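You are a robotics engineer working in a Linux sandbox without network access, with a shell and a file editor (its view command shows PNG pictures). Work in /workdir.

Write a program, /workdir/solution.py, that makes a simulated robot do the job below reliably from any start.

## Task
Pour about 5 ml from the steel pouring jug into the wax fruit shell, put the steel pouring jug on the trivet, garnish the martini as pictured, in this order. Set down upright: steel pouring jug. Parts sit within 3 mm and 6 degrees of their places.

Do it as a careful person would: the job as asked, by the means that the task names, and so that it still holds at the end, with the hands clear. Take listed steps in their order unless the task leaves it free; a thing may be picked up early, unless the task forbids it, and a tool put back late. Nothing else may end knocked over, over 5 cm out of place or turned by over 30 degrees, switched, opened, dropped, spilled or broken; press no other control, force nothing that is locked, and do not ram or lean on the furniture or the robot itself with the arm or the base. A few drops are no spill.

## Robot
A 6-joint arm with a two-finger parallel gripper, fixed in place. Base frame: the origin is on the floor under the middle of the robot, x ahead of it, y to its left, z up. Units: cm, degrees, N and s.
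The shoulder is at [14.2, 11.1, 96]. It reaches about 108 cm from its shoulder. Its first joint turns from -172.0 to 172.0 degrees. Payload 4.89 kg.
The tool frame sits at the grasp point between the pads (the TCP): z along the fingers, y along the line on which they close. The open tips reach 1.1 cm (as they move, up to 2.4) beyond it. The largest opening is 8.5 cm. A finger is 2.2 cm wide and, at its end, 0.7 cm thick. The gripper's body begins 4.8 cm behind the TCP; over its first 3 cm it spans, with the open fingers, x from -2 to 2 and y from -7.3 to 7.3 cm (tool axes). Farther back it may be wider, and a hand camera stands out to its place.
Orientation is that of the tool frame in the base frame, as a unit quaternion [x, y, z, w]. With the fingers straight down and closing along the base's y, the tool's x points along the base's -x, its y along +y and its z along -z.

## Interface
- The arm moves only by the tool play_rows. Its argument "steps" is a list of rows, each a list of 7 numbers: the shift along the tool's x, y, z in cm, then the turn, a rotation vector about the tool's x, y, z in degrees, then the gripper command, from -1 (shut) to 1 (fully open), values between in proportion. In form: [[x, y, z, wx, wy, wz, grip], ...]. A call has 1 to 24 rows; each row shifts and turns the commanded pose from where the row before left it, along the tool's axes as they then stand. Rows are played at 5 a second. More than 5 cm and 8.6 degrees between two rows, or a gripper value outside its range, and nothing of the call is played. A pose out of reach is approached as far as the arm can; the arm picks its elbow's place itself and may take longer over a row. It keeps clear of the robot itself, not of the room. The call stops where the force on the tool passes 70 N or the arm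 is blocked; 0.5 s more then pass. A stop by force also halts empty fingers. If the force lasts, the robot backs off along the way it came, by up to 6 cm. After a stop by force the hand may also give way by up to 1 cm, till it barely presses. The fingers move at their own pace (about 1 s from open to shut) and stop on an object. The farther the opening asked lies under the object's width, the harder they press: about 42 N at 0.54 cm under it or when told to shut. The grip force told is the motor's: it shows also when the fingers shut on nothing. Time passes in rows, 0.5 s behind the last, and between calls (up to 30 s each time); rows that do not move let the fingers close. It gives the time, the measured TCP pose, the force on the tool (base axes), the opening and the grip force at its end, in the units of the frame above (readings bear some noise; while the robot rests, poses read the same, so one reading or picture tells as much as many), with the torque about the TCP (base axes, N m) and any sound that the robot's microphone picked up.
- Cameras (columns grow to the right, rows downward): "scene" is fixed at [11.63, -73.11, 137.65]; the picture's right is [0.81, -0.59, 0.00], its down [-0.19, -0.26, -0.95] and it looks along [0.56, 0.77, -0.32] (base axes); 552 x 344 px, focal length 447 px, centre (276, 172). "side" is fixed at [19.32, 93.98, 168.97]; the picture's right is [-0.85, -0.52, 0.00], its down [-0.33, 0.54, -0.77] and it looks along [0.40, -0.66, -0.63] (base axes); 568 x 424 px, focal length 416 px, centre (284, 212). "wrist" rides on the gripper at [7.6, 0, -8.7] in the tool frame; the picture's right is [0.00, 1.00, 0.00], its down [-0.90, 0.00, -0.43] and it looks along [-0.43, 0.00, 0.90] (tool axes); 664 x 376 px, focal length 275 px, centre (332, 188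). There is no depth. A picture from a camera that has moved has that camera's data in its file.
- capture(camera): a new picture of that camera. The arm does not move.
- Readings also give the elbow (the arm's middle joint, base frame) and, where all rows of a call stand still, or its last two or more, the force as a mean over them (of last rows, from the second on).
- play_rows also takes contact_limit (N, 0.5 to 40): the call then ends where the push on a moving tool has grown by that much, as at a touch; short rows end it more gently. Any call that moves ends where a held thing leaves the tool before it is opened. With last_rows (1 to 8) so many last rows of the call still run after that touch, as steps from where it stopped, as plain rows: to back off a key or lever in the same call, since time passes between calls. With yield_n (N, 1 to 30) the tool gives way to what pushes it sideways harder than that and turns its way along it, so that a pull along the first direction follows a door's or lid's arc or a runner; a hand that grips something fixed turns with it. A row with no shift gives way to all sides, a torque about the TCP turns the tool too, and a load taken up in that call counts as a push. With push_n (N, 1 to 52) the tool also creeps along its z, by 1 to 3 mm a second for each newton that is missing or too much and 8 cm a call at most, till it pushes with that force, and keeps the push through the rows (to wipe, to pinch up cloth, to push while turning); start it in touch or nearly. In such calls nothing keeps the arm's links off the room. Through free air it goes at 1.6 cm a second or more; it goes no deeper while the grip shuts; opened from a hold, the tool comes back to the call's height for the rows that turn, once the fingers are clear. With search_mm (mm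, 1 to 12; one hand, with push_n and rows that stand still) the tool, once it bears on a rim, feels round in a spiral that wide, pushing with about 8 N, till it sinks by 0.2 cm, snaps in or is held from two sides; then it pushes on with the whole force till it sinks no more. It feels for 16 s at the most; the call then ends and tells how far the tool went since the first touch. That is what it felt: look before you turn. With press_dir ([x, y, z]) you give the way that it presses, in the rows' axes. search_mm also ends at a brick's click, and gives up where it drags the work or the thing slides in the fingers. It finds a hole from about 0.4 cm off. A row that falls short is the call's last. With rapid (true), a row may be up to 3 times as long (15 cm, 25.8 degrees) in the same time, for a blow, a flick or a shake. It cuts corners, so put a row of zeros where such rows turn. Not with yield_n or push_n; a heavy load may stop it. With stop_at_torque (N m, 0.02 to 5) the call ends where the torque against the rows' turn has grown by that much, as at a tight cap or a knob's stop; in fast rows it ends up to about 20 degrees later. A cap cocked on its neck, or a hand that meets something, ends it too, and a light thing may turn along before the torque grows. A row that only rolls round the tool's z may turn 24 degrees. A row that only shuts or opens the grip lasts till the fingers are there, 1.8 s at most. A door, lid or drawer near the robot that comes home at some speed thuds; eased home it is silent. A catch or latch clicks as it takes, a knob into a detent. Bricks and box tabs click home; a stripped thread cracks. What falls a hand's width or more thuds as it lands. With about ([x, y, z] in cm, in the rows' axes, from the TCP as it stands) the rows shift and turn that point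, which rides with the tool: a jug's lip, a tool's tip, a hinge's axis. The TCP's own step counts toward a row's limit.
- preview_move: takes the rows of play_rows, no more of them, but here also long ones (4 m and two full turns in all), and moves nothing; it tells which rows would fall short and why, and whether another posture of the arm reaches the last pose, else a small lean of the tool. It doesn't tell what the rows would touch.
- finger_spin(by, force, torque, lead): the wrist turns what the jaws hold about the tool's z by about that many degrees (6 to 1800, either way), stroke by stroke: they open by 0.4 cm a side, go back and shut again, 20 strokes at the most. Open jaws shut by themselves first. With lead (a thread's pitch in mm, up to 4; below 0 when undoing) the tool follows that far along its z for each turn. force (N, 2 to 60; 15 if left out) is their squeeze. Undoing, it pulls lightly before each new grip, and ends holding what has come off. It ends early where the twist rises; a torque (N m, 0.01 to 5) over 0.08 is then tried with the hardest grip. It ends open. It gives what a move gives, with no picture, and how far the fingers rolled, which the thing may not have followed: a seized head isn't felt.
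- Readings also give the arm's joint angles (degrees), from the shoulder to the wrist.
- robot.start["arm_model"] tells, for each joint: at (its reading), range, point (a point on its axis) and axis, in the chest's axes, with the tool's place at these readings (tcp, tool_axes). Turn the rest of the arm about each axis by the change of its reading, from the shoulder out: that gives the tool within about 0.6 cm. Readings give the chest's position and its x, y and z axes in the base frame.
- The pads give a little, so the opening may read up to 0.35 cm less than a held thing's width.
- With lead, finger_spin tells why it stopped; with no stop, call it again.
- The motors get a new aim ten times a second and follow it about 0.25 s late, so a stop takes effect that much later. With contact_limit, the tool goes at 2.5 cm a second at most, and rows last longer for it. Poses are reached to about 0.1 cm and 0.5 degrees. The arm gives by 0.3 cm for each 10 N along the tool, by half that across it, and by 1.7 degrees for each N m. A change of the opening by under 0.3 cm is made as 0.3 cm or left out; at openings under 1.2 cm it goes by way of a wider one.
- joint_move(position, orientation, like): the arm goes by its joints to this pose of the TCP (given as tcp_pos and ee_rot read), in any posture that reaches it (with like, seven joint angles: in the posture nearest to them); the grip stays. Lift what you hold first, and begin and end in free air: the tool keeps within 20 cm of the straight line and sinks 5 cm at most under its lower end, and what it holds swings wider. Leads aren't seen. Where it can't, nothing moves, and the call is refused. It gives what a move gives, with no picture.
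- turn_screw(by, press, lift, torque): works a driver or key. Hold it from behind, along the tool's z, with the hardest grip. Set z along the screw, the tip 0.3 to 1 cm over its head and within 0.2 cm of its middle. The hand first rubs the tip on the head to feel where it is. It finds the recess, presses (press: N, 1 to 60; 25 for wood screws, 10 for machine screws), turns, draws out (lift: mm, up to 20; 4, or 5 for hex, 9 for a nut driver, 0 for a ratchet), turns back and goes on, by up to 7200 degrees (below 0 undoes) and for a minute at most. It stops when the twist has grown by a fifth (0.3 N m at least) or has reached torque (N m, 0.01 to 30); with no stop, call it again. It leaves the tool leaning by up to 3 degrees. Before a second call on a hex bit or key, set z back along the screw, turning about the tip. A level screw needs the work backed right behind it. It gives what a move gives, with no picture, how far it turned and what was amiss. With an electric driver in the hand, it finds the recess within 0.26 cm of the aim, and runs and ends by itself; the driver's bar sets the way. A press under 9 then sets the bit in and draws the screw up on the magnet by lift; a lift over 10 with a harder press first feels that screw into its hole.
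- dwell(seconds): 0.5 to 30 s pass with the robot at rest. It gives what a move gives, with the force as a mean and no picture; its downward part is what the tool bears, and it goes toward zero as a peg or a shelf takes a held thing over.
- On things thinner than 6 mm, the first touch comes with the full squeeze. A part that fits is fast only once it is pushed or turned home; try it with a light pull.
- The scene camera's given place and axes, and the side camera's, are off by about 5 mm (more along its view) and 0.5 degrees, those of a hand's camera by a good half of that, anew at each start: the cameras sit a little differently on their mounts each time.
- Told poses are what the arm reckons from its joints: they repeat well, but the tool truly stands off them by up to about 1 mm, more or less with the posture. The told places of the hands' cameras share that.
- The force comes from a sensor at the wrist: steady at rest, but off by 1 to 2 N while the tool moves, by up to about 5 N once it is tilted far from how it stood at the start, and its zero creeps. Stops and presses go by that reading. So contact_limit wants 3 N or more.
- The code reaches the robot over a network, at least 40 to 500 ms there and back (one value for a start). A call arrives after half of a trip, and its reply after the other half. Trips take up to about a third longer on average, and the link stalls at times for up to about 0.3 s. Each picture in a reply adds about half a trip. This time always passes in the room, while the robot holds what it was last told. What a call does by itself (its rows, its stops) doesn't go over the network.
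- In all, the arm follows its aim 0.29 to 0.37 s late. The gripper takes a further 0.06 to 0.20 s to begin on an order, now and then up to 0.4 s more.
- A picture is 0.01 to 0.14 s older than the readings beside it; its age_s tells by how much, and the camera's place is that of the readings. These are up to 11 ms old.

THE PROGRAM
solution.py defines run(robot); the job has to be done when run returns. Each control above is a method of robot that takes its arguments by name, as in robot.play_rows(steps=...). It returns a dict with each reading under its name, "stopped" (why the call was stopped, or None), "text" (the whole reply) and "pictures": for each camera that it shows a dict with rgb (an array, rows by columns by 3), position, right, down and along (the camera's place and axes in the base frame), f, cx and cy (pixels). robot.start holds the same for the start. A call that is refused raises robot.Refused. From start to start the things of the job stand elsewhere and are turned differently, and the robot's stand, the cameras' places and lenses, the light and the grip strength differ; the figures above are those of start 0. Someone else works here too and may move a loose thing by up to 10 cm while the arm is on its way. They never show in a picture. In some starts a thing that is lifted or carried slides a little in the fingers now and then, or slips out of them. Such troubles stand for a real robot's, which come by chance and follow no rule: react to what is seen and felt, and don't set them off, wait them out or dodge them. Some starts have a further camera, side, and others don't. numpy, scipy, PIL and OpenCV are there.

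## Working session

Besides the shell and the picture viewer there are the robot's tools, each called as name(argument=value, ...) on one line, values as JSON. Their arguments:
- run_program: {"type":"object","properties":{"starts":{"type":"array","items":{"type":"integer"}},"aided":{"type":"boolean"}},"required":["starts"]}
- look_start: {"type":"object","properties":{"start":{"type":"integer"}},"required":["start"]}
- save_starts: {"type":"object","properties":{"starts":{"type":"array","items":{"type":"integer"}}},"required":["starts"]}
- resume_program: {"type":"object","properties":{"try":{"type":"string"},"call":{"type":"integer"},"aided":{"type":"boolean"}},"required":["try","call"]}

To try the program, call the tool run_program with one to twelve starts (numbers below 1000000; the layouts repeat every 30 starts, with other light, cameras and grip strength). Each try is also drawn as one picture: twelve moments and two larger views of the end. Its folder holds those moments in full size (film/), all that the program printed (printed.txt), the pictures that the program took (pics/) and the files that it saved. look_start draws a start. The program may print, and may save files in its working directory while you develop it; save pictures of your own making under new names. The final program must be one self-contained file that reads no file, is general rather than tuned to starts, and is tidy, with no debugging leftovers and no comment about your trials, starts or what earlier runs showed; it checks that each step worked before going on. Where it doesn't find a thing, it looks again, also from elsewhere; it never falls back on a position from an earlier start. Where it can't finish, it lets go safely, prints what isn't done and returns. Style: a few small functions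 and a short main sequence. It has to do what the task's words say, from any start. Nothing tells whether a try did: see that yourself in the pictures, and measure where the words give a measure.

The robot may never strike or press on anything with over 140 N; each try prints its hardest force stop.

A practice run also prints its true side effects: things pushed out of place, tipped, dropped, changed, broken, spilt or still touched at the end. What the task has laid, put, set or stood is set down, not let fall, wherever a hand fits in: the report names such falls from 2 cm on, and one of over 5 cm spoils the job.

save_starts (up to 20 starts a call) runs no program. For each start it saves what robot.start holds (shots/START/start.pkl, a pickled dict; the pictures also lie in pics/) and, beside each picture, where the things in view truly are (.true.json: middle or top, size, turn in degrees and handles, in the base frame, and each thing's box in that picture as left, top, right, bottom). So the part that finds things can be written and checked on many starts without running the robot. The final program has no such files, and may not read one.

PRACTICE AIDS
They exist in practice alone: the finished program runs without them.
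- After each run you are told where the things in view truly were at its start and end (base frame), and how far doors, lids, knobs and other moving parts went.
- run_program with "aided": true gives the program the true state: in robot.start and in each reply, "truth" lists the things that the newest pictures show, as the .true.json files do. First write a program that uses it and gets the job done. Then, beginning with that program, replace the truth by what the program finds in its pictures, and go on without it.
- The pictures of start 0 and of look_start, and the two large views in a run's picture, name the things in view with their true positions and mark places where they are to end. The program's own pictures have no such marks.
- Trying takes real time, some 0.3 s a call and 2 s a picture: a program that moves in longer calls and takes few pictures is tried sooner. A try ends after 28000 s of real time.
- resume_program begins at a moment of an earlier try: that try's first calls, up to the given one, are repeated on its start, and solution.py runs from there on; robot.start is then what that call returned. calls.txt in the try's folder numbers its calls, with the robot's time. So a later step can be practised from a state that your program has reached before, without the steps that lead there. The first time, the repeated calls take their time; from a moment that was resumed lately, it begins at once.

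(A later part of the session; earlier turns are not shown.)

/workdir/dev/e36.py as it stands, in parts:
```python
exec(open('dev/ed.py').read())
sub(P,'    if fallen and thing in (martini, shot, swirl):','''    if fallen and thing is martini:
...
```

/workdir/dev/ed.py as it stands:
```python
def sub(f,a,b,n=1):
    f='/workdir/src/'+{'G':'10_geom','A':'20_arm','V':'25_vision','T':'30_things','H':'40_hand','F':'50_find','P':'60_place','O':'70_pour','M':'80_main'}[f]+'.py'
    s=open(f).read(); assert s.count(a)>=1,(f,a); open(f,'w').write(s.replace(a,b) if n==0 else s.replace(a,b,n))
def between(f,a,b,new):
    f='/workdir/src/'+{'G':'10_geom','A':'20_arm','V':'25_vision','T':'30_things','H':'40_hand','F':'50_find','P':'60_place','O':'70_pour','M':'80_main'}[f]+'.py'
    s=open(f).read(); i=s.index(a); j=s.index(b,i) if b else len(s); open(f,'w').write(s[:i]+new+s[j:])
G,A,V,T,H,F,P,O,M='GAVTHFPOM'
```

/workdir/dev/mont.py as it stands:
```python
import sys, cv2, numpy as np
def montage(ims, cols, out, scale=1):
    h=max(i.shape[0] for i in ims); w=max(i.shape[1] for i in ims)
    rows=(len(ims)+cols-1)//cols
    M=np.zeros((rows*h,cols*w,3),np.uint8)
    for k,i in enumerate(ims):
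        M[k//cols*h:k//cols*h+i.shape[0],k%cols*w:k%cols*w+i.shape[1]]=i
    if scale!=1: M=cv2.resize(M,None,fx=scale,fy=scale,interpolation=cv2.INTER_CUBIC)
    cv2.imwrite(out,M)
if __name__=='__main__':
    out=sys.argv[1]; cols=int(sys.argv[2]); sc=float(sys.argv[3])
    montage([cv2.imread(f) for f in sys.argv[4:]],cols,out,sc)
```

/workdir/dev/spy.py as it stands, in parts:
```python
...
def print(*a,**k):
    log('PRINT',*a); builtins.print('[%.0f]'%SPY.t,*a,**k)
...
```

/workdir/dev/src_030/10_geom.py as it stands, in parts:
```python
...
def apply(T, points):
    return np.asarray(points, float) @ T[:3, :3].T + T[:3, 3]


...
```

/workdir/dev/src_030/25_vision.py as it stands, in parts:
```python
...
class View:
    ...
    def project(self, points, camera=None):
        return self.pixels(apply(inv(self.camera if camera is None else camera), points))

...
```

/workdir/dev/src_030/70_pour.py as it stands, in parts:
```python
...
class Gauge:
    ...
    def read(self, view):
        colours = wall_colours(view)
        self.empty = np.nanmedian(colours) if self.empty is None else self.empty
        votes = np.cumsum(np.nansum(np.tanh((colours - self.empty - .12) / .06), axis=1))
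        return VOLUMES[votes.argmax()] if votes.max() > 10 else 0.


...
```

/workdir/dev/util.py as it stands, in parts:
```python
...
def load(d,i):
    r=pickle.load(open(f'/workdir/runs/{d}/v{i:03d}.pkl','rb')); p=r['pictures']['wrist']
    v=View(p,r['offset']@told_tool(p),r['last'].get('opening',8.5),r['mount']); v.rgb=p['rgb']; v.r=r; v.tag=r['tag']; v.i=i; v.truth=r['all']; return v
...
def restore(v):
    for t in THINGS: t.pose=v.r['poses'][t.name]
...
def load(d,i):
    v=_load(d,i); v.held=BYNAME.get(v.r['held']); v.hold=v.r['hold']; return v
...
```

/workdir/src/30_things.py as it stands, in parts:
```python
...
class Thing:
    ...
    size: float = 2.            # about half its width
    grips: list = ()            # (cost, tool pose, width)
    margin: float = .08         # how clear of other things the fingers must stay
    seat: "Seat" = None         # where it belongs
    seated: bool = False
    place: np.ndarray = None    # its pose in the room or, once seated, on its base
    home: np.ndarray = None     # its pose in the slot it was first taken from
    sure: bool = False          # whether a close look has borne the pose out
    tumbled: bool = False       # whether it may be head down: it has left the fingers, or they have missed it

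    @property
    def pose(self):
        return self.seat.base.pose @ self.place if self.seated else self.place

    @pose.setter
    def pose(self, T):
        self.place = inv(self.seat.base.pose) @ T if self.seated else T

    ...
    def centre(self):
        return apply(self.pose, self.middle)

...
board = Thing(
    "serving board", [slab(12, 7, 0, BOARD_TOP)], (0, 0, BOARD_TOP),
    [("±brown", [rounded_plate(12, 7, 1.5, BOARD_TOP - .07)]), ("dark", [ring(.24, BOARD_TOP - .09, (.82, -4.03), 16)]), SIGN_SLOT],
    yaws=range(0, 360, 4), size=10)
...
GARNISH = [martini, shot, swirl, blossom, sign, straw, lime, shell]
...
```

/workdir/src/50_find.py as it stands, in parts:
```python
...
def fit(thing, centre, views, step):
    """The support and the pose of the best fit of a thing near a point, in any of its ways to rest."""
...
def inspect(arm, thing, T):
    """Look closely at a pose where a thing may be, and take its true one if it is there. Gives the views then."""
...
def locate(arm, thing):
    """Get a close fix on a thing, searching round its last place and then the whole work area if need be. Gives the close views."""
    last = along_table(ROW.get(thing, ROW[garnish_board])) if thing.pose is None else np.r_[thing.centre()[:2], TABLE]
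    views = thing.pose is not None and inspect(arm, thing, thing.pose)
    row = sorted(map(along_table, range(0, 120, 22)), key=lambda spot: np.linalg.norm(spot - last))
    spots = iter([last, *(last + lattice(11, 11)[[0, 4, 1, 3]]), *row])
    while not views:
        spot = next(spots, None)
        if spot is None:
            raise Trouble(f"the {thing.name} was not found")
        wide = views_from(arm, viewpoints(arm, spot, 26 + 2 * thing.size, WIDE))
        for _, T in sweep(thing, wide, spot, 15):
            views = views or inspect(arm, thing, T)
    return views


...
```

View /tmp/m135.png

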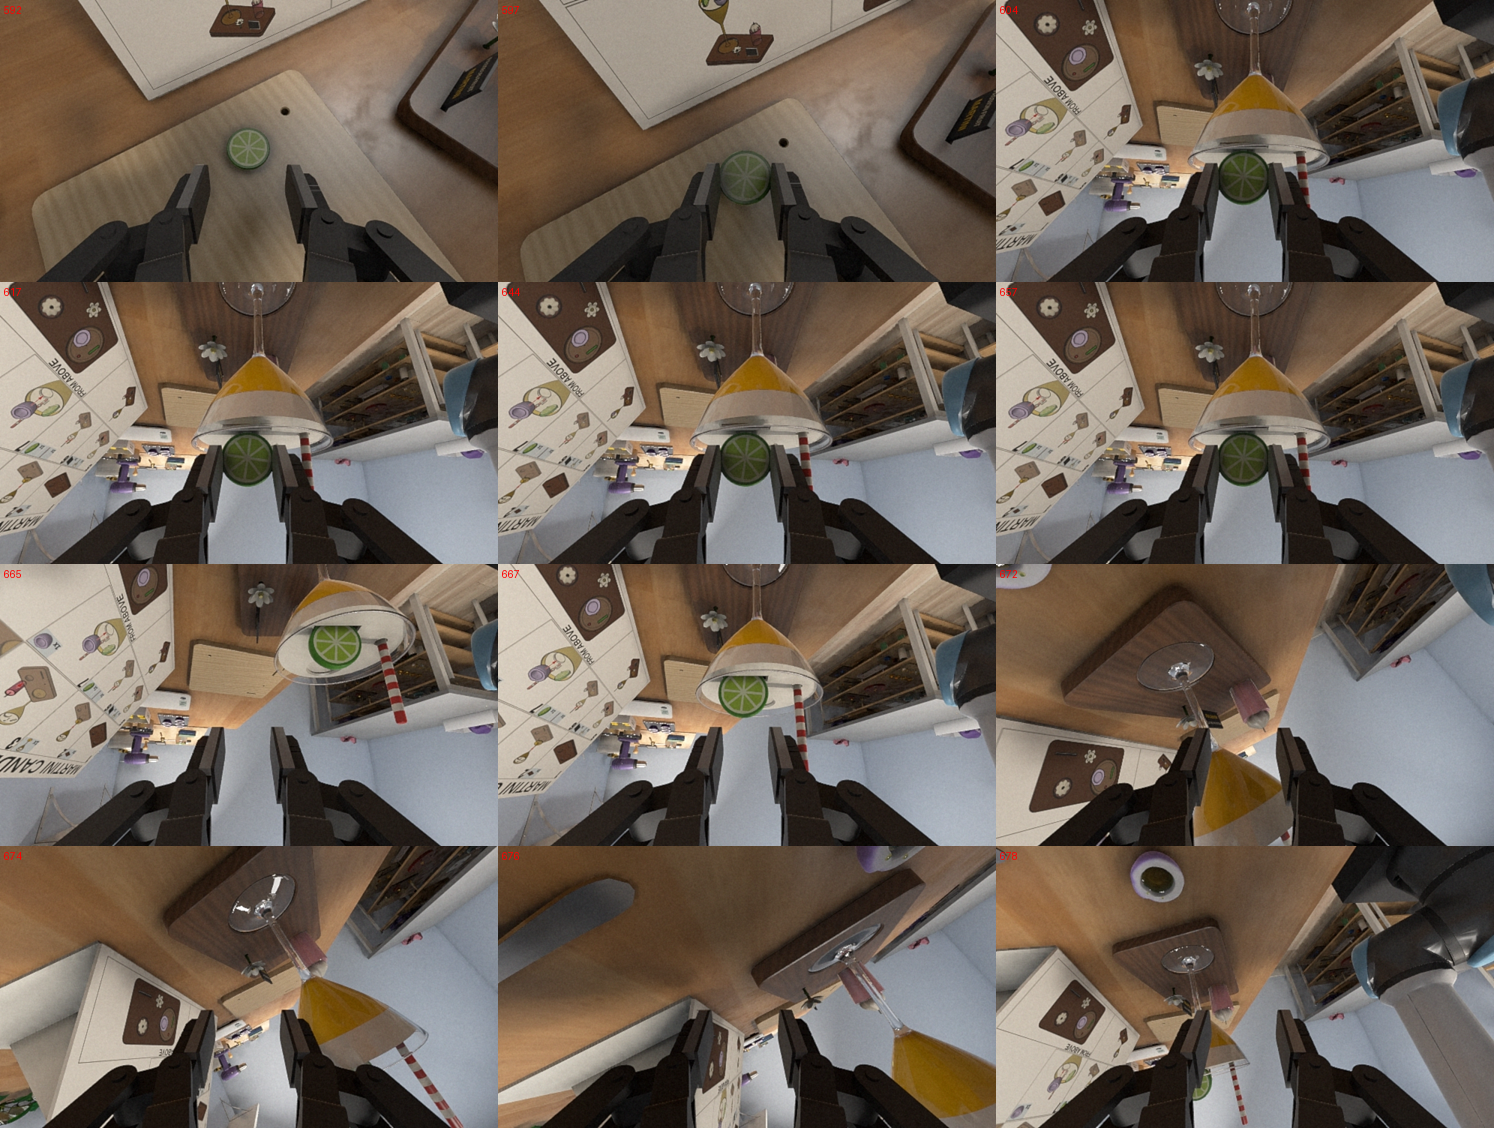

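```bash
cd /workdir && python - <<'E'
exec(open('dev/ed.py').read())
sub(F,'''    row = sorted(map(along_table''','''    if not views and thing.tumbled:    # it may have stayed in its seat
        views = inspect(arm, thing, thing.seat.pose())
    row = sorted(map(along_table''')
sub(T,"# whether it may be head down: it has left the fingers, or they have missed it","# whether it has slipped from the fingers, or they have missed it")
E
cat > dev/t31.py <<'E'
exec(open('/workdir/dev/util.py').read())
import multiprocessing as mp
def one(d):
    out={}; fs=sorted(glob.glob(f'/workdir/runs/{d}/v*.pkl')); tags=[pickle.load(open(f,'rb'))['tag'] for f in fs]; i=0
    while i<len(fs)-2:
        if all(t.endswith('inspect') and t.startswith('assemble') for t in tags[i:i+3]):
            V=[load(d,int(f[-7:-4])) for f in fs[i:i+3]]; i+=3; restore(V[0])
            for th in GARNISH[1:]:
                c=apply(th.seat.pose(),th.middle); keep=th.pose
                if np.linalg.norm(th.centre()-c)>3 and th.name not in out and np.linalg.norm(th.seat.base.centre()[:2]-board.centre()[:2])<10 and all(15<v.project(c)[1]<200 and 40<v.project(c)[0]<620 and np.linalg.norm(v.camera[:3,3]-c)<30 for v in V):
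                    th.tumbled=True; th.pose=th.seat.pose(); out[th.name]='%.2f'%fit(th,c,V,.36)[0]; th.pose=keep
        else: i+=1
    return d+' '+' '.join(k.split()[-1]+' '+v for k,v in out.items())
with mp.Pool(2) as p:
    for r in p.imap(one,['029_start%d'%k for k in (64,66,72,76,77,79,80,82)]): print(r,flush=True)
E
OMP_NUM_THREADS=1 timeout 100 python dev/t31.py
```

```text
029_start64 straw 0.03 slice 0.04 shell 0.17 swirl 0.27 sign 0.28
029_start66 slice 0.07 shell 0.09 swirl 0.35
029_start72 slice 0.06 shell 0.10 swirl 0.14 sign 0.25 blossom 0.05
029_start76 straw 0.01 shell 0.16 blossom 0.06 sign 0.29 slice 0.00
029_start77 straw 0.01 slice 0.02 shell 0.09 blossom 0.06
029_start79 straw 0.03 slice 0.04 shell 0.10 swirl 0.22 blossom 0.12 sign 0.17
029_start80 straw 0.02 slice 0.03 shell 0.11 swirl 0.47 sign 0.22
029_start82 straw 0.03 slice 0.06 shell 0.13 blossom 0.07 sign 0.32
```

```bash
cd /workdir && md5sum solution.py keep/final_b.py && wc -l solution.py && grep -n "tumbled" src/*.py && sed -n 1,200p src/50_find.py
```

```text
cdff7b9667ffb53f3770c05e13c24e23  solution.py
cdff7b9667ffb53f3770c05e13c24e23  keep/final_b.py
1405 solution.py
src/30_things.py:28:    tumbled: bool = False       # whether it has slipped from the fingers, or they have missed it
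src/50_find.py:15:                        for falls in (thing.falls, thing.flips * thing.tumbled) if falls]
src/50_find.py:112:    if not views and thing.tumbled:    # it may have stayed in its seat
src/60_place.py:69:        thing.tumbled = True
src/60_place.py:103:    thing.tumbled |= not thing.sure


# ---------------------------------------------------------------- finding things

CLOSE, WIDE = ((-26, -7), (0, -21), (26, -7)), ((-20, -14), (0, -4), (20, -14))
LEAST_SUPPORT = .33
ROW = {jug: 18, shell: 35, board: 55, garnish_board: 82}    # about how far along the table from the trivet to search first


def ways_to_rest(thing):
    """Upright, fallen and head down: the looks, the turns, the axes along which it may be off and the slack in height, tilt and turn."""
    upright = thing.looks, [turn(Z, yaw) for yaw in thing.yaws], (X, Y), (0, *thing.slack)
    looks, slack = thing.side_looks or thing.looks, (.4, 6, 6, 8 * (thing not in (martini, shot, straw)))
    return [upright] + [(looks, [turn(Z, heading) @ fall for fall in falls for heading in ALL_ROUND], (X, Y, Z), slack)
                        for falls in (thing.falls, thing.flips * thing.tumbled) if falls]


def unhidden(views, thing, T):
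    """The views without what hides a thing at a pose: other things in front of it, and the slot it stands in."""
    centre = apply(T, thing.middle)
    for view in views:
        depth, view = apply(inv(view.camera), centre)[2] + (thing.size > 8) * 30, copy.copy(view)
        view.floor = T[2, 3] + max(thing.sunk, thing.seat.depth * (T[2, 3] > TABLE + 5)) + .15 if thing.sunk and tilt_of(T) < 15 else 0.
        for other in LOOSE:
            P = view.tool @ view.hold if other is view.held else other.pose
            if other is not thing and P is not None:
                pieces = [(piece, apply(inv(view.camera) @ P, piece)[:, 2]) for piece in other.pieces() if apply(P, piece)[:, 2].max() > centre[2]]
                view = view.behind(P, [piece for piece, depths in pieces if depths.min() > .5 and depths.mean() < depth])
        yield view


def fit(thing, centre, views, step):
    """The support and the pose of the best fit of a thing near a point, in any of its ways to rest."""
    found = []
    for fallen, (looks, turns, axes, slack) in enumerate(ways_to_rest(thing)):
        poses = [rested(thing, pose(centre) @ R @ inv(pose(thing.middle))) for R in turns]
        shown, offsets = list(unhidden(views, thing, poses[0])), lattice(step * (3.1 if fallen else 6.1), step, axes)
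        rises = {0, thing.sunk * (thing in (lime, sign) and not fallen)}    # these two also stand outside their slots
        for (_, T), rise in itertools.product(best([scan(looks, T, shown, offsets, 3) for T in poses], 3), rises):
            support, T = refine(looks, shift(z=rise) @ rested(thing, T), shown, [.4, .4, *slack], (7, 5, 4, 3, 2, 2))
            afloat = abs(tilt_of(T) - tilt_of(poses[0])) > 20 or abs((rested(thing, T) - T)[2, 3]) > .5
            found.append((support * (1, .95 if tilt_of(T) > 15 else .7, .6 if afloat else .95)[fallen], T))
    return best(found)[0]


def refit(thing, views, turning=True, more_looks=()):
    """The corrected pose of a thing that should not have moved."""
    looks, _, axes, slack = ways_to_rest(thing)[-1 if tilt_of(thing.pose) > 15 else 0]
    if thing.side_looks and apply(inv(thing.pose), views[-1].camera[:3, 3])[2] < thing.middle[2] + 3:
        looks, turning = thing.side_looks, len(axes) > 2
    views, looks = list(unhidden(views, thing, thing.pose)), [*looks, *more_looks]
    guess = scan(looks, thing.pose, views, lattice(.46, .15, axes), 2)[1]
    support, T = refine(looks, guess, views, np.multiply([.5, .5, *slack], [.4] * 3 + [.4 * turning] * 3))
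    log("refit", thing.name, support, step_of(inv(thing.pose) @ T), len(views))
    if support < LEAST_SUPPORT * .7:
        thing.sure = False
        raise Trouble(f"the {thing.name} is not where it was")
    return T


def hits(thing, views, places):
    """Rough poses of a thing round some places, on the table or on a board, the likeliest first."""
    step, blur = (.4, 2) if thing.size < 4 else (.7, 3) if thing.size < 8 else (1, 4)
    offsets, found = np.vstack([lattice(7, step) + height * Z for height in ((.2, 1.4) if thing in GARNISH else (0,))]), []
    for looks, turns, _, _ in ways_to_rest(thing):
        poses = [R @ inv(pose(thing.middle)) for R in turns[::2 if len(turns) < 30 else 3]]
        poses = [shift(z=TABLE - apply(T, np.vstack(thing.pieces()))[:, 2].min()) @ T for T in poses]
        for place in places:
            found += best([scan(looks, pose(place) @ T, views, offsets, blur) for T in poses], 2)
    return [T for _, T in best(found, len(found))]


def sweep(thing, views, middle, reach):
    """The supports and poses of the likeliest finds of a thing round a point; the outer places only if the inner ones show none."""
    places, clear_find = middle * [1, 1, 0] + sorted(lattice(reach, 9.8), key=np.linalg.norm), .45 if thing in GARNISH else .7
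    others, found = Space(placed(thing, board, garnish_board, trivet), 0), []
    for part in places[:9], places[9:]:
        tried = []
        for T in hits(thing, views, part) if all(support < clear_find for support, _ in found) else ():
            centre = apply(T, thing.middle)
            new = all(np.linalg.norm(centre - other) > 2.5 for other in tried)
            if new and len(tried) < 4 and others.gap(np.r_[centre, 0][None]) > .5 and all(support < clear_find + .1 for support, _ in found):
                tried.append(centre)
                found.append(fit(thing, centre, views, .39 if thing.size < 4 else .56 if thing.size < 8 else .8))
    log("sweep", thing.name, *[np.r_[s, apply(T, thing.middle)] for s, T in best(found, 2)])
    return [(support, T) for support, T in best(found, 2) if support > LEAST_SUPPORT]


def inspect(arm, thing, T):
    """Look closely at a pose where a thing may be, and take its true one if it is there. Gives the views then."""
    centre, distance = apply(T, thing.middle), 11 + 2.1 * thing.size
    before, thing.pose = thing.pose, T
    views = views_from(arm, viewpoints(arm, centre, distance, CLOSE, thing))
    support, found = fit(thing, centre, views, distance / 45)
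    if tilt_of(found) > 15:
        support, found = best([(support, found), fit(thing, apply(found, thing.middle), views, distance / 45)])[0]
    log("inspect", thing.name, support, found[:3, 3] - T[:3, 3], tilt_of(found))
    as_expected = thing.sure and np.linalg.norm(apply(found, thing.middle) - centre) < .8
    thing.sure = support > LEAST_SUPPORT * (.6 if as_expected else 1)
    thing.pose = found if thing.sure else before
    return views if thing.sure else None


def along_table(y):
    return apply(trivet.pose, (-21, y, 0))


def locate(arm, thing):
    """Get a close fix on a thing, searching round its last place and then the whole work area if need be. Gives the close views."""
    last = along_table(ROW.get(thing, ROW[garnish_board])) if thing.pose is None else np.r_[thing.centre()[:2], TABLE]
    views = thing.pose is not None and inspect(arm, thing, thing.pose)
    if not views and thing.tumbled:    # it may have stayed in its seat
        views = inspect(arm, thing, thing.seat.pose())
    row = sorted(map(along_table, range(0, 120, 22)), key=lambda spot: np.linalg.norm(spot - last))
    spots = iter([last, *(last + lattice(11, 11)[[0, 4, 1, 3]]), *row])
    while not views:
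        spot = next(spots, None)
        if spot is None:
            raise Trouble(f"the {thing.name} was not found")
        wide = views_from(arm, viewpoints(arm, spot, 26 + 2 * thing.size, WIDE))
        for _, T in sweep(thing, wide, spot, 15):
            views = views or inspect(arm, thing, T)
    return views


def spot(arm, thing, views, middle, reach):
    """Take a thing's pose from some views: where it was, if they show it there, or else the best find round a point."""
    arm.robot.dwell(seconds=.5)    # keeps the link to the robot alive through long searches
    stayed = thing in GARNISH and thing.pose is not None and fit(thing, thing.centre(), views, .39)
    finds = [stayed] if stayed and stayed[0] > .45 else sweep(thing, views, middle, reach)
    thing.pose = finds[0][1] if finds else thing.pose


def remount(arm, views, mount):
    arm.mount = mount
    for view in views:
        view.remount(mount)


def set_by_pads(arm, views):
    remount(arm, views, nudge(np.median([step_of(mount_by_pads(view) @ inv(MOUNT)) for view in views], 0)) @ MOUNT)


def calibrate(arm):
    """Find how the camera is turned on the hand, from views of the serving board from three sides."""
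    locate(arm, board)
    views = [view for azimuth in (330, 90, 210)
             for view in views_from(arm, viewpoints(arm, board.centre(), 24, CLOSE[::2], board, (azimuth, azimuth + 30)))]
    views = list(unhidden(views, board, board.pose))
    support, board.pose = refine(board.looks, board.pose, views, [.3, .3, 0, 0, 0, 2], (6, 4, 3, 3, 2, 2, 2), [.003] * 3 + [.5] * 3)
    log("calibrated", support, step_of(views[0].mount @ inv(MOUNT)))
    if support < LEAST_SUPPORT * 1.15:
        raise Trouble(f"the {board.name} is not where it was")
    arm.mount = views[0].mount


def find_trivet(arm):
    """Find the trivet at the right end of the table, and with it the fittings round the work. Gives the views."""
    views = []
    for x, y in (52, -18), (52, -34), (58, -4), (58, -46):
        views += views_from(arm, [shift(x, y, 127) @ FINGERS_DOWN @ turn(Y, -10)])
        set_by_pads(arm, views)
        for support, T in sweep(trivet, views, np.array([76, -28, 0]), 30)[:1] if len(views) > 1 else ():
            if support > .6:
                trivet.pose, workshop.pose, leaflet.pose = T, T, T @ shift(-4, 63)
                return views
    raise Trouble(f"the {trivet.name} was not found")


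def survey_garnish(arm, far_views=()):
    """Take in where the parts stand on and round the garnish board."""
    middle = garnish_board.centre()
    views = [*far_views, *(view for y in (-5, 9) for view in views_from(arm, viewpoints(arm, middle + y * Y, 36, WIDE[::2])))]
    for thing in garnish_board, martini, shot, lime, straw, sign, swirl, blossom:
        if not thing.sure:
            spot(arm, thing, views, middle, {garnish_board: 10, martini: 35}.get(thing, 22))
    locate(arm, martini)


def survey(arm):
    """Find everything, from far and then from nearer."""
    views = find_trivet(arm)[:1] + [views_from(arm, viewpoints(arm, along_table(y), 46, [(0, -10)]))[0] for y in (15, 42, 68, 94)]
    set_by_pads(arm, views)
    spot(arm, leaflet, views, leaflet.centre(), 10)
    for thing in jug, garnish_board, board, shell:
        spot(arm, thing, views, along_table(ROW[thing]), 15)
    if garnish_board.pose is None:
        locate(arm, garnish_board)
    survey_garnish(arm, views[3:])
    locate(arm, jug)
    UNSEEN.clear()
    for thing in GARNISH:
        if thing.pose is None:
            locate(arm, thing)
```

```bash
cd /workdir && cat src/60_place.py && cat src/80_*.py && sed -n 1,70p src/30_things.py
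```

```text
# ---------------------------------------------------------------- picking and placing

PADS = shift(z=.5)
PACE = {jug: .7, shell: .5, martini: .7}
NEARLY_HOME = .25
TRIES_ACROSS = np.outer((0, 0, 1, -1, 2, -2, 3, -3), .11 * Y)
TRIES_ROUND = np.vstack([np.zeros((2, 3)), ring(.15, n=6), ring(.3, n=6) @ turn(Z, 30)[:3, :3]])
STEM = [("green", [lathe((.07, 0), (.13, .06), (.16, .16), (.16, 3), n=12)])]


def back_off(thing):
    return shift(z=-max(4., 1.3 * thing.size))


def gap_for(width):
    return width + (1.2 if width > 2 else 1.7)


def access(thing, *without):
    """A measure of how freely the hand gets at a thing by a grip: below 0 if it doesn't."""
    hard, soft = Space(placed(thing)), Space(placed(thing, board, garnish_board, *without), 0)

    def room(T, width):
        poses = T, T @ back_off(thing), shift(z=3) @ T
        if any(hard.room(P, opening) < thing.margin for P, opening in [(T, width), *((P, gap_for(width)) for P in poses)]):
            return -1.
        return min(soft.room(P, gap_for(width)) for P in poses)
    return room


def plan(arm, thing, seat):
    """The grip on a thing and its turn in a seat that suit the hand best, or None."""
    at_start, at_seat, options = access(thing), access(thing, seat.base), []
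    for roll, (cost, grip, width) in itertools.product(thing.rolls if tilt_of(thing.pose) > 15 else [0], thing.grips):
        T = thing.pose @ pose(thing.middle) @ turn(Y, roll) @ inv(pose(thing.middle))
        A = T @ grip
        room = at_start(A, width)
        for yaw_cost, yaw in seat.yaws() if room > 0 else ():
            way = effort(arm.aim, A) + 1.5 * effort(A, seat.pose(yaw) @ grip)
            options.append((cost + yaw_cost + way + 6 * abs(A[2, 1]), room, T, grip, width, yaw))
    choice, least = None, np.inf
    for cost, room, T, grip, width, yaw in sorted(options, key=lambda option: option[0]):
        if cost < least:
            room = min(room, at_seat(seat.pose(yaw, NEARLY_HOME * bool(seat.look)) @ grip, width), 1.5)
            if room > 0 and cost + 1.5 * (1.5 - room) < least:
                thing.pose, choice, least = T, (grip, width, yaw), cost + 1.5 * (1.5 - room)
    log("plan", thing.name, least, *([step_of(inv(FINGERS_DOWN) @ choice[0]), choice[1:]] if choice else []))
    return choice


def withdraw(arm, thing, width):
    arm.grip(gap_for(width))
    arm.move(arm.aim @ back_off(thing), .4)


def pick(arm, thing, grip, width):
    arm.grip(gap_for(width))
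    seen = refit(thing, views_on_arrival(arm, thing.pose @ grip @ back_off(thing)))
    if thing is not martini or tilt_of(seen) > 15:
        thing.pose = seen
    if arm.move(thing.pose @ grip, .4, contact_limit=6):
        landing = step_of(inv(thing.pose @ grip) @ arm.tool)
        arm.grip(width - .6)
        log("gripped", thing.name, landing, arm.opening, arm.reading["gripper_force"], arm.reading["force"])
    if not (arm.grips() and -.6 < arm.opening - width < .5):
        withdraw(arm, thing, max(width, arm.opening) if arm.grips() else width)
        thing.tumbled = True
        raise Trouble(f"the fingers missed the {thing.name}")
    thing.mark_seated(False)
    if thing.home is None and thing.sunk and tilt_of(thing.pose) < 15:
        thing.home = thing.pose
    arm.held, arm.hold, arm.taken = thing, inv(grip @ nudge(landing * [1, 0, 1, 0, 1, 0])), arm.aim
    if not arm.move(shift(z=thing.sunk + 2.5) @ arm.aim, .25):
        raise Trouble(f"the {thing.name} did not come up")
    log("lifted", arm.opening, arm.reading["gripper_force"], arm.reading["force"])
    fit_hold(arm, [arm.look()])


def fit_hold(arm, views):
    """See that the hand still holds its thing, and correct the pose of a heavy one: it may have slid or turned between the pads."""
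    looks, near = moved(inv(PADS) @ arm.hold, arm.held.held_looks), [copy.copy(view) for view in views]
    support, T = 1., np.eye(4)
    for view in near:
        view.tool, view.floor = inv(PADS), -99.
        view.remount(view.mount)
    if sum(len(uv) for *_, uv in edges(near[0], T, looks)) > 60:
        guesses = best([scan(looks, turn(Y, angle), near, lattice(.9, .1, (X, Z)), 1.5) for angle in range(-24, 25, 2)], 4)
        stay, *slid = (refine(looks, T, near, arm.held.play) for T in [T, *(T for _, T in guesses)])
        support, T = best([(stay[0] + .04, stay[1]), *slid])[0]
        log("hold", arm.held.name, stay[0], step_of(stay[1]), *([best(slid)[0][0], step_of(T)] if T is not stay[1] else []))
    if support < LEAST_SUPPORT * 1.3 or not arm.grips():
        raise Trouble(f"the {arm.held.name} has slipped in the fingers")
    arm.hold = PADS @ T @ inv(PADS) @ arm.hold
    for view in views:
        view.hold = arm.hold


def let_go(arm):
    thing, arm.held = arm.held, None
    thing.sure = arm.grips()
    thing.tumbled |= not thing.sure
    thing.pose = arm.tool @ arm.hold if thing.sure else rested(thing, pose(arm.tool[:3, 3]))
    withdraw(arm, thing, arm.opening)


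def lower(arm, T, pace=.02, force=4):
    """Creep down to a pose, or a little past it, till something bears. Gives the height left."""
    arm.play(line(arm.aim, shift(z=-1) @ T, pace), contact_limit=force)
    return arm.tool[2, 3] - T[2, 3]


def steer(arm, *poses):
    """Go gently from pose to pose, making up for the arm's lag at each, till something bears."""
    for T in poses:
        if not arm.move(T, .2, contact_limit=6):
            break
        log("steered", (arm.tool - T)[:3, 3])
        arm.aim = arm.tool


def sight_foot(arm, view):
    """Correct how the blossom, or a sign held by its edges, has swung between the pads."""
    T, pivot = view.tool @ arm.hold, shift(z=apply(inv(arm.hold), (tip_reach(arm.opening) - .6) * Z)[2])
    looks, slack, reach = arm.held.looks, [.02, .02, .03, 5, 5, 0], 8
    if arm.held is blossom:
        looks, slack, reach, view = STEM, [.05, .05, .1, 2, 2, 0], 12, view.behind(T, blossom.pieces()[1:])
    support, seen = refine(moved(inv(pivot), looks), T @ pivot, [view], slack, (reach, 8, 5, 3, 2, 2))
    log("stem", support, step_of(inv(T @ pivot) @ seen))
    if support > LEAST_SUPPORT:
        arm.hold = inv(view.tool) @ seen @ inv(pivot)


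def sound(arm, seat, yaw, across):
    """Touch down beside a seat. That tells how high the held thing is, and a picture then shows it level with the hole."""
    T = seat.pose(yaw, seat.depth) @ inv(arm.hold)
    T = pose(across * np.copysign(.8, across @ (T @ arm.hold - T @ arm.mount)[:3, 3])) @ T
    arm.move(shift(z=1) @ T, .25, contact_limit=6)
    height = lower(arm, T)
    arm.hold = inv(arm.tool) @ shift(z=-height) @ arm.tool @ arm.hold
    log("sounded", arm.held.name, height)
    if arm.held.sunk:
        view = arm.look()
        if arm.held is blossom or arm.opening > 4:
            sight_foot(arm, view)
        shown = list(unhidden([view], seat.base, seat.base.pose))
        seat.base.pose = refine([seat.look], seat.base.pose, shown, [.1, .1, .03, 0, 0, 0], (4, 3, 2, 2))[1]
    arm.move(shift(z=.8) @ arm.aim, .25)


def heel_in(arm, seat, T, along):
    """Dip one end of a long or wide foot into its hole, push it to the wall there and right it. Gives the pose to lower it to, if it went in."""
    mouth, tilt, dip = shift(z=seat.depth) @ T, min(12, 32 / seat.radius), .6 * seat.depth

    def heeled(way, angle, ahead, height):
        edge = pose((mouth @ arm.hold)[:3, 3] + seat.radius * way)
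        return pose(ahead * way + height * Z) @ edge @ turn(np.cross(Z, way), angle) @ inv(edge) @ mouth

    def room_for(way):
        P = heeled(way, tilt, -.5, -dip)
        return min(space(arm.held).room(P, arm.opening), space(arm.held, seat.base).room(P, arm.opening, arm.load()))
    way = max((along, -along), key=lambda way: min(room_for(way), 1) + .1 * way @ T[:3, 2])
    log("heel", room_for(way), way @ T[:3, 2])
    steer(arm, heeled(way, tilt, -.5, .6), heeled(way, tilt, -.5, .3))
    note("hover", arm, heeled(way, tilt, -.5, .3), way, along)
    arm.play(line(arm.aim, heeled(way, tilt, -.5, -dip), .02), contact_limit=7)
    note("dip", arm, heeled(way, tilt, -.5, -dip), way, along)
    if arm.tool[2, 3] < heeled(way, tilt, 0, -.2)[2, 3]:
        arm.play(line(arm.aim, heeled(way, tilt, .4, -dip), .025), contact_limit=3)
        ahead = way @ (arm.tool - heeled(way, tilt, 0, -dip))[:3, 3]
        note("push", arm, heeled(way, tilt, 0, -dip), way, along)
        arm.move(heeled(way, 0, ahead + .05, -dip), .15, contact_limit=9)
        note("right", arm, heeled(way, 0, ahead, -dip), way, along)
        if apart(arm.tool, T)[1] < 2:
            arm.aim = arm.tool
            return shift(z=(T - arm.tool)[2, 3]) @ arm.tool


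def enter(arm, seat, yaw, offset):
    """Lower the held thing into its seat, a little along and across from where that seems to be. Tells whether it went in."""
    across = unit((seat.pose(yaw) if seat.period == 180 else arm.aim)[:3, 1] * (1, 1, 0))
    along = np.cross(across, Z)
    if seat.look:
        sound(arm, seat, yaw, across)
    T = pose(offset @ [along, across, Z]) @ seat.pose(yaw) @ inv(arm.hold)
    if not arm.grips() or space(arm.held).room(T, arm.opening) < -.15 - NEARLY_HOME:
        raise Trouble(f"the {arm.held.name} has slipped in the fingers")
    if not seat.radius:
        steer(arm, *(shift(z=seat.depth + above) @ T for above in ((.6, .3) if seat.look else (1.2, .8))))
    elif (T := heel_in(arm, seat, T, along)) is None:
        log("lowered", arm.held.name, offset[:2], "left", 9.)
        return False
    left = lower(arm, T, min(.012 + .008 * seat.depth, .025), 8 if seat.look else 4)
    log("lowered", arm.held.name, offset[:2], "left", left, (arm.tool - T)[:2, 3], arm.reading["force"])
    return left < (NEARLY_HOME if seat.look else 1.2)


def line_up(arm, seat, yaw):
    """Bring the held thing over its seat, and look at both."""
    def tool(height):
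        return seat.pose(yaw, height) @ inv(arm.hold)
    for _ in range(3):
        views = views_on_arrival(arm, tool(seat.depth + 2.5), PACE.get(arm.held, 1.))
        fit_hold(arm, views)
        if apart(arm.aim, tool(seat.depth + 2.5))[1] < 8 or space(arm.held).room(tool(0), arm.opening) < -.15 - NEARLY_HOME:
            break
    if seat.base is not trivet or seat is jug.seat:
        seat.base.pose = refit(seat.base, views, arm.held is not martini, [martini.seat.look] * (arm.held is martini))


def insert(arm, seat, yaw):
    """Carry the held thing to a seat and leave it there, trying round the place if it lands on the rim."""
    for offset in TRIES_ACROSS if seat.radius or seat.period == 180 else TRIES_ROUND:
        line_up(arm, seat, yaw)
        if enter(arm, seat, yaw, offset):
            return let_go(arm)
        arm.move(shift(z=seat.depth + 1) @ arm.aim, .25)
        arm.move(seat.pose(yaw, seat.depth + 1.5) @ inv(arm.hold), .25)
    raise Trouble(f"the {arm.held.name} does not go in")


def put_back(arm):
    """Set down what the hand holds where it was taken from or, if there is no way there, right below."""
    if arm.held and arm.grips():
        lay = tilt_of(arm.held.pose) > 15
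        with contextlib.suppress(Trouble):
            fit_hold(arm, [arm.look()])
        target = arm.taken if lay else arm.held.pose @ inv(arm.hold)
        with contextlib.suppress(Trouble):
            arm.travel(shift(z=arm.held.sunk + 2.5 + lay * arm.held.size) @ target, .5)
        lower(arm, shift(z=(target - arm.aim)[2, 3]) @ arm.aim, force=10 if lay else 4)
        arm.hold = inv(target) @ arm.held.pose
    if arm.held:
        let_go(arm)


def is_seated(thing, views, strict):
    """Whether a thing sits in its seat, as closely as can be had (strict) or just well enough."""
    seat = thing.seat
    thing.mark_seated(False)
    if np.linalg.norm(thing.centre() - apply(seat.pose(), thing.middle)) < 2:
        seat.base.pose = refit(seat.base, views)
        D = inv(seat.pose()) @ thing.pose
        placed_well = np.linalg.norm(apply(D, thing.middle) - thing.middle) < (.5 if seat.depth else 1.2)
        upright = tilt_of(D) < (2.6 if strict and thing is blossom else 8)
        square = thing is not martini or abs(bearing(D[:, 0])) < (2.6 if strict else 4.5)
        log("seated", thing.name, apply(D, thing.middle) - thing.middle, tilt_of(D), wrap(bearing(D[:, 0]), seat.period))
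        thing.mark_seated(placed_well and upright and square)
    return thing.seated


def free_seats(thing, lean=None, period=15):
    """Places on the freest parts of the table."""
    others = Space(placed(thing), 0)
    places = [(others.gap(np.r_[apply(trivet.pose, place + 3 * Z), 0][None]), place) for place in block((-27, -22), range(0, 40, 4), [0])]
    return [Seat(trivet, pose(place), 0, period, lean=lean) for _, place in best(places, 3)]


def laid(thing, R):
    """A turned thing's pose with its middle over the origin and its lowest point on the ground."""
    T = R @ inv(pose(thing.middle))
    return shift(z=-apply(T, np.vstack(thing.pieces()))[:, 2].min()) @ T


def ways_over(thing):
    """Seats that turn a thing which rests head down so far that the blossom lies on its side and the swirl rights itself.
    Where the hand has no room for that, it is first laid on a free place, its upper side toward the robot."""
    facing = turn(Z, 180 - bearing((Z - .2 * X) @ thing.pose[:3, :3]))
    for roll in sorted(range(-150, 181, 30), key=abs):
        yield from free_seats(thing, laid(thing, turn(Y, 85 if thing is blossom else 40) @ turn(Z, roll) @ facing))
    yield from free_seats(thing, laid(thing, turn(Z, 180) @ thing.flips[0] @ facing), 360)


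def ways_on(thing):
    """The seats to take a thing to next, best first. A fallen one may first be stood on a flat place (the squat swirl rights itself),
    go back into the slot it came from, or be laid with its top toward the robot."""
    seat, fallen = thing.seat, tilt_of(thing.pose) > 15
    if fallen and thing is martini:
        yield Seat(board, shift(1.8, 0, BOARD_TOP), 0)
    if fallen and thing in (shot, swirl):
        yield from free_seats(thing, pose(Z * 1.6 * np.sin(np.radians(tilt_of(thing.pose))), thing.pose[:3, :3]) if thing is swirl else None)
    yield seat
    if fallen and thing.home is not None:
        slot = Thing("slot", [], seat.mouth[:3, 3], [seat.look], place=thing.home @ shift(z=thing.sunk) @ inv(seat.mouth))
        yield replace(seat, base=slot, depth=thing.sunk)
    if fallen and thing is not swirl:
        yield from free_seats(thing, laid(thing, turn(Z, 180 - bearing(thing.falls[0][:, 2])) @ thing.falls[0]), 360)


def transfer(arm, thing):
    """Take a thing to the best seat that it can be brought to in one grip."""
    for seat in ways_over(thing) if thing.flips and tilt_of(thing.pose) > 100 else ways_on(thing):
        if choice := plan(arm, thing, seat):
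            grip, width, yaw = choice
            pick(arm, thing, grip, width)
            return insert(arm, seat, yaw)
    raise Trouble(f"no way to get hold of the {thing.name}")


def assemble(arm, thing):
    """Bring a thing to its seat and see that it sits there."""
    if not thing.seat.base.sure:
        locate(arm, thing.seat.base)
    for tries_left in range(4, -1, -1):
        if is_seated(thing, locate(arm, thing), strict=tries_left > 1):
            return
        if tries_left:
            transfer(arm, thing)
    raise Trouble(f"the {thing.name} does not sit right")


def stand_up(arm, thing):
    """Stand a thing up if it has fallen over."""
    if tilt_of(thing.pose) > 15 and locate(arm, thing) and tilt_of(thing.pose) > 15:
        transfer(arm, thing)


# ---------------------------------------------------------------- the job

def attempt(arm, step, *arguments):
    """Do a step, beginning it anew after trouble. Tells whether it was done."""
    for _ in range(5):
        try:
            step(arm, *arguments)
            return True
        except (Trouble, arm.robot.Refused) as trouble:
            print(trouble)
            put_back(arm)
    return False


def clear_away(arm):
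    arm.travel(shift(45, 20, 125) @ FINGERS_DOWN)


def run(robot):
    arm = Arm(robot)
    steps = [("finding the things", survey), ("calibrating the camera", calibrate),
             ("pouring the wax", pour, Gauge()), ("putting the jug on the trivet", park_jug), ("finding the parts", survey_garnish),
             *((f"standing up the {thing.name}", stand_up, thing) for thing in (shot, swirl)),
             *((f"placing the {thing.name}", assemble, thing) for thing in GARNISH)]
    while steps and attempt(arm, *steps[0][1:]):
        steps.pop(0)
    attempt(arm, clear_away)
    print("Not done: " + ", ".join(step[0] for step in steps) if steps else "Done.")


# ---------------------------------------------------------------- the things, each in a frame at the middle of its foot

@dataclass(eq=False)
class Thing:
    name: str
    solids: list                # slabs and cones that cover it
    middle: tuple = (0, 0, 0)   # the point to look at
    looks: list = ()            # (shade, convex pieces) pairs
    side_looks: list = ()       # the same when it lies or is seen from the side, where they differ
    held_looks: list = ()       # the same when it is in the hand
    yaws: list = (0,)           # the turns that tell its upright poses apart
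    falls: list = ()            # the ways it lies when it has fallen over
    flips: list = ()            # the ways it rests head down
    rolls: list = (0,)          # the turns about its y that leave it the same
    slack: tuple = (0, 0, 5)    # how freely it tilts and turns when upright
    play: tuple = ()            # how freely it then shifts and turns between the pads
    sunk: float = 0.            # how much of its foot a slot may hide
    size: float = 2.            # about half its width
    grips: list = ()            # (cost, tool pose, width)
    margin: float = .08         # how clear of other things the fingers must stay
    seat: "Seat" = None         # where it belongs
    seated: bool = False
    place: np.ndarray = None    # its pose in the room or, once seated, on its base
    home: np.ndarray = None     # its pose in the slot it was first taken from
    sure: bool = False          # whether a close look has borne the pose out
    tumbled: bool = False       # whether it has slipped from the fingers, or they have missed it

    @property
    def pose(self):
        return self.seat.base.pose @ self.place if self.seated else self.place

    @pose.setter
    def pose(self, T):
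        self.place = inv(self.seat.base.pose) @ T if self.seated else T

    def mark_seated(self, seated):
        T, self.seated = self.pose, seated
        self.pose = T

    def centre(self):
        return apply(self.pose, self.middle)

    def pieces(self):
        return [skin([solid])[:, :3] for solid in self.solids]


@dataclass
class Seat:
    base: Thing
    mouth: np.ndarray       # a thing's pose on the base as it begins to enter
    depth: float
    period: int = 15        # the turn after which it sits the same
    askew: float = 0.       # the cost of setting it down at other turns; 0 if it doesn't go in then
    look: tuple = ()        # the shade and the outline of a close-fitting hole, on the base
    radius: float = 0.      # half the length of a long or wide foot that goes into it
    lean: np.ndarray = None  # how the thing leans as it is let go, if not upright

    def pose(self, yaw=0., height=0.):
        """The thing's pose at a height over its seat."""
        return self.base.pose @ self.mouth @ turn(Z, yaw) @ shift(z=height - self.depth) @ (np.eye(4) if self.lean is None else self.lean)

    def yaws(self):
        misses = {yaw: abs(wrap(yaw, self.period)) for yaw in ALL_ROUND}
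        return [(self.askew * (miss > 0) * (1 + miss / 90), yaw) for yaw, miss in misses.items() if self.askew or not miss]


def grips(point, width, azimuths, leans, *depths, ideal=0.):
    """Ways to hold a thing with the finger tips a depth beyond a point, deep ones preferred; a positive lean raises the camera."""
```

```bash
cd /workdir && cat dev/t31.py; ls -d tries/* 2>/dev/null | tail -20; ls
```

```text
exec(open('/workdir/dev/util.py').read())
import multiprocessing as mp
def one(d):
    out={}; fs=sorted(glob.glob(f'/workdir/runs/{d}/v*.pkl')); tags=[pickle.load(open(f,'rb'))['tag'] for f in fs]; i=0
    while i<len(fs)-2:
        if all(t.endswith('inspect') and t.startswith('assemble') for t in tags[i:i+3]):
            V=[load(d,int(f[-7:-4])) for f in fs[i:i+3]]; i+=3; restore(V[0])
            for th in GARNISH[1:]:
                c=apply(th.seat.pose(),th.middle); keep=th.pose
                if np.linalg.norm(th.centre()-c)>3 and th.name not in out and np.linalg.norm(th.seat.base.centre()[:2]-board.centre()[:2])<10 and all(15<v.project(c)[1]<200 and 40<v.project(c)[0]<620 and np.linalg.norm(v.camera[:3,3]-c)<30 for v in V):
                    th.tumbled=True; th.pose=th.seat.pose(); out[th.name]='%.2f'%fit(th,c,V,.36)[0]; th.pose=keep
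        else: i+=1
    return d+' '+' '.join(k.split()[-1]+' '+v for k,v in out.items())
with mp.Pool(2) as p:
    for r in p.imap(one,['029_start%d'%k for k in (64,66,72,76,77,79,80,82)]): print(r,flush=True)
build.sh
dev
final.sh
keep
pics
runs
shots
solution.py
src
start0
```

```bash
cd /workdir && ls runs | tail -30 | tr '\n' ' '; echo; for n in "lime" "straw" "sign" "swirl" "blossom" "shell" "martini" "shot"; do echo -n "$n: "; cat runs/029_start*/printed.txt runs/028_start*/printed.txt 2>/dev/null | grep -B3 "seated.*$n" | grep "inspect.*$n" | grep -oE " [01]\.[0-9]+ " | awk '{print $1}' | sort -n | awk '{a[NR]=$1} END{print NR, a[1], a[int(NR*.1)+1], a[int(NR/2)+1], a[NR]}'; done; grep -h -B3 "seated.*lime" runs/029_start64/printed.txt | head
```

```text
030_start121 030_start122 030_start123 030_start124 030_start125 030_start126 030_start127 030_start128 031_start1 031_start2 031_start27 031_start3 031_start6 031_start9 032_start1 032_start36 032_start6 032_start9 033_start129 033_start130 033_start131 033_start132 033_start133 033_start134 033_start135 033_start136 033_start137 033_start138 033_start139 033_start140 
lime: 0    
straw: 0    
sign: 0    
swirl: 0    
blossom: 0    
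shell: 0    
martini: 0    
shot: 0    
```

```bash
cd /workdir && ls runs/029_start64 | head; grep -l "inspect" runs/0[23]*/*.txt | tail -30; grep -h "inspect" runs/029_start64/*.txt | head -8; cat dev/util.py | head -40
```

```text
calls.txt
film
film.png
log.txt
pics
printed.txt
solution.py
v001.pkl
v002.pkl
v003.pkl
runs/025_start43/log.txt
runs/025_start44/log.txt
runs/025_start45/log.txt
runs/028_start44/log.txt
runs/028_start64/log.txt
runs/028_start71/log.txt
runs/028_start81/log.txt
runs/028_start84/log.txt
runs/029_start44/log.txt
runs/029_start64/log.txt
runs/029_start66/log.txt
runs/029_start72/log.txt
runs/029_start76/log.txt
runs/029_start77/log.txt
runs/029_start79/log.txt
runs/029_start80/log.txt
runs/029_start82/log.txt
runs/029_start83/log.txt
runs/029_start86/log.txt
runs/029_start87/log.txt
runs/031_start1/log.txt
runs/031_start2/log.txt
runs/031_start27/log.txt
runs/031_start3/log.txt
runs/031_start6/log.txt
runs/031_start9/log.txt
runs/032_start1/log.txt
runs/032_start36/log.txt
runs/032_start6/log.txt
runs/032_start9/log.txt
 106 v13 c39 inspect martini candle 0.74 [-0.74  0.05 -0.14] 86.60
 116 v16 c45 inspect steel pouring jug 0.68 [ 0.01 -0.01  0.  ] 0.00
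 123 v19 c51 inspect serving board 0.56 [-0.13 -0.07  0.  ] 0.00
 153 v28 c70 inspect trivet 0.93 [-0.03  0.13  0.  ] 0.00
 158 v31 c76 inspect wax fruit shell 0.63 [-0.12 -0.    0.  ] 0.00
 164 v34 c82 inspect steel pouring jug 0.60 [0.01 0.02 0.  ] 0.00
 310 v73 c171 inspect steel pouring jug 0.55 [ 0.06 -0.04 -0.14] 0.00
 341 v80 c192 inspect martini candle 0.62 [ 0.42 -0.05  0.06] 87.16
import sys,pickle,glob,time,json,os
sys.path.insert(0,'/workdir/dev')
from mont import montage
from scipy.spatial.distance import cdist
for _f in sorted(glob.glob('/workdir/src/[1-8]*.py')): exec(open(_f).read())
np.set_printoptions(precision=3,suppress=True,linewidth=200)
def loadv(d,tag=None):
    V=[]
    for f in sorted(glob.glob(f'/workdir/runs/{d}/v*.pkl')):
        r=pickle.load(open(f,'rb')); c=r['pictures']['wrist']
        if tag and r['tag']!=tag: continue
        R=np.array([c['right'],c['down'],c['along']]).T; u,_,vt=np.linalg.svd(R)
        V.append(dict(C=pose(c['position'],u@vt),rgb=c['rgb'],r=r,tag=r['tag'],truth=r.get('all')))
    return V
def prj(C,P):
    q=apply(inv(C),P); return q[...,:2]/q[...,2:]*275+[331.5,187.5]
def ortho(v,T,xr,yr,k,D=np.eye(4)):
    x,y=np.meshgrid(np.arange(*xr,1/k),np.arange(yr[1],yr[0],-1/k))
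    u=prj(v['C']@D,apply(T,np.dstack([x,y,0*x]))).astype(np.float32)
    return cv2.remap(v['rgb'][...,::-1].copy(),u[...,0],u[...,1],cv2.INTER_CUBIC)
def grid(im,xr,yr,k,s=1):
    im=im.copy()
    for x in np.arange(np.ceil(xr[0]),xr[1],s):
        for y in np.arange(np.ceil(yr[0]),yr[1],s):
            cv2.circle(im,(int(round((x-xr[0])*k)),int(round((yr[1]-y)*k))),2 if x%5==0 and y%5==0 else 1,(0,0,255) if x==0 or y==0 else (0,255,0),-1)
    return im
def views_of(d,tag=None,mount=None):
    out=[]
    for v in loadv(d,tag):
        r=v['r']; L=r.get('last') or dict(tcp_pos=(v['C']@inv(MOUNT))[:3,3],opening=8.5); w=View(r['pictures']['wrist'],pose(L['tcp_pos'],told_tool(r['pictures']['wrist'])[:3,:3]),L['opening'],MOUNT if mount is None else mount); w.rgb=v['rgb']; w.truth=v['truth'] or {t['name']:t for t in r.get('truth',[])}; w.tag=v['tag']; out.append(w)
    return out
def vortho(v,T,xr,yr,k):
    x,y=np.meshgrid(np.arange(*xr,1/k),np.arange(yr[1],yr[0],-1/k))
    u=v.project(apply(T,np.dstack([x,y,0*x]))).astype(np.float32)
    return cv2.remap(v.rgb[...,::-1].copy(),u[...,0],u[...,1],cv2.INTER_CUBIC)
def overlay(v,T,looks,size=400,pad=1.25,dots=True):
    P=np.vstack([p for _,ps in looks for p in ps]); u=v.project(apply(T,P)); c=(u.max(0)+u.min(0))/2; k=size/max((u.max(0)-u.min(0)).max()*pad,40)
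    M=np.array([[-k,0,size/2+k*c[0]],[0,-k,size/2+k*c[1]]])
    im=cv2.warpAffine(v.rgb[...,::-1].copy(),M,(size,size),flags=cv2.INTER_CUBIC)
    im=(255*(im/255)**.8).astype(np.uint8)
```

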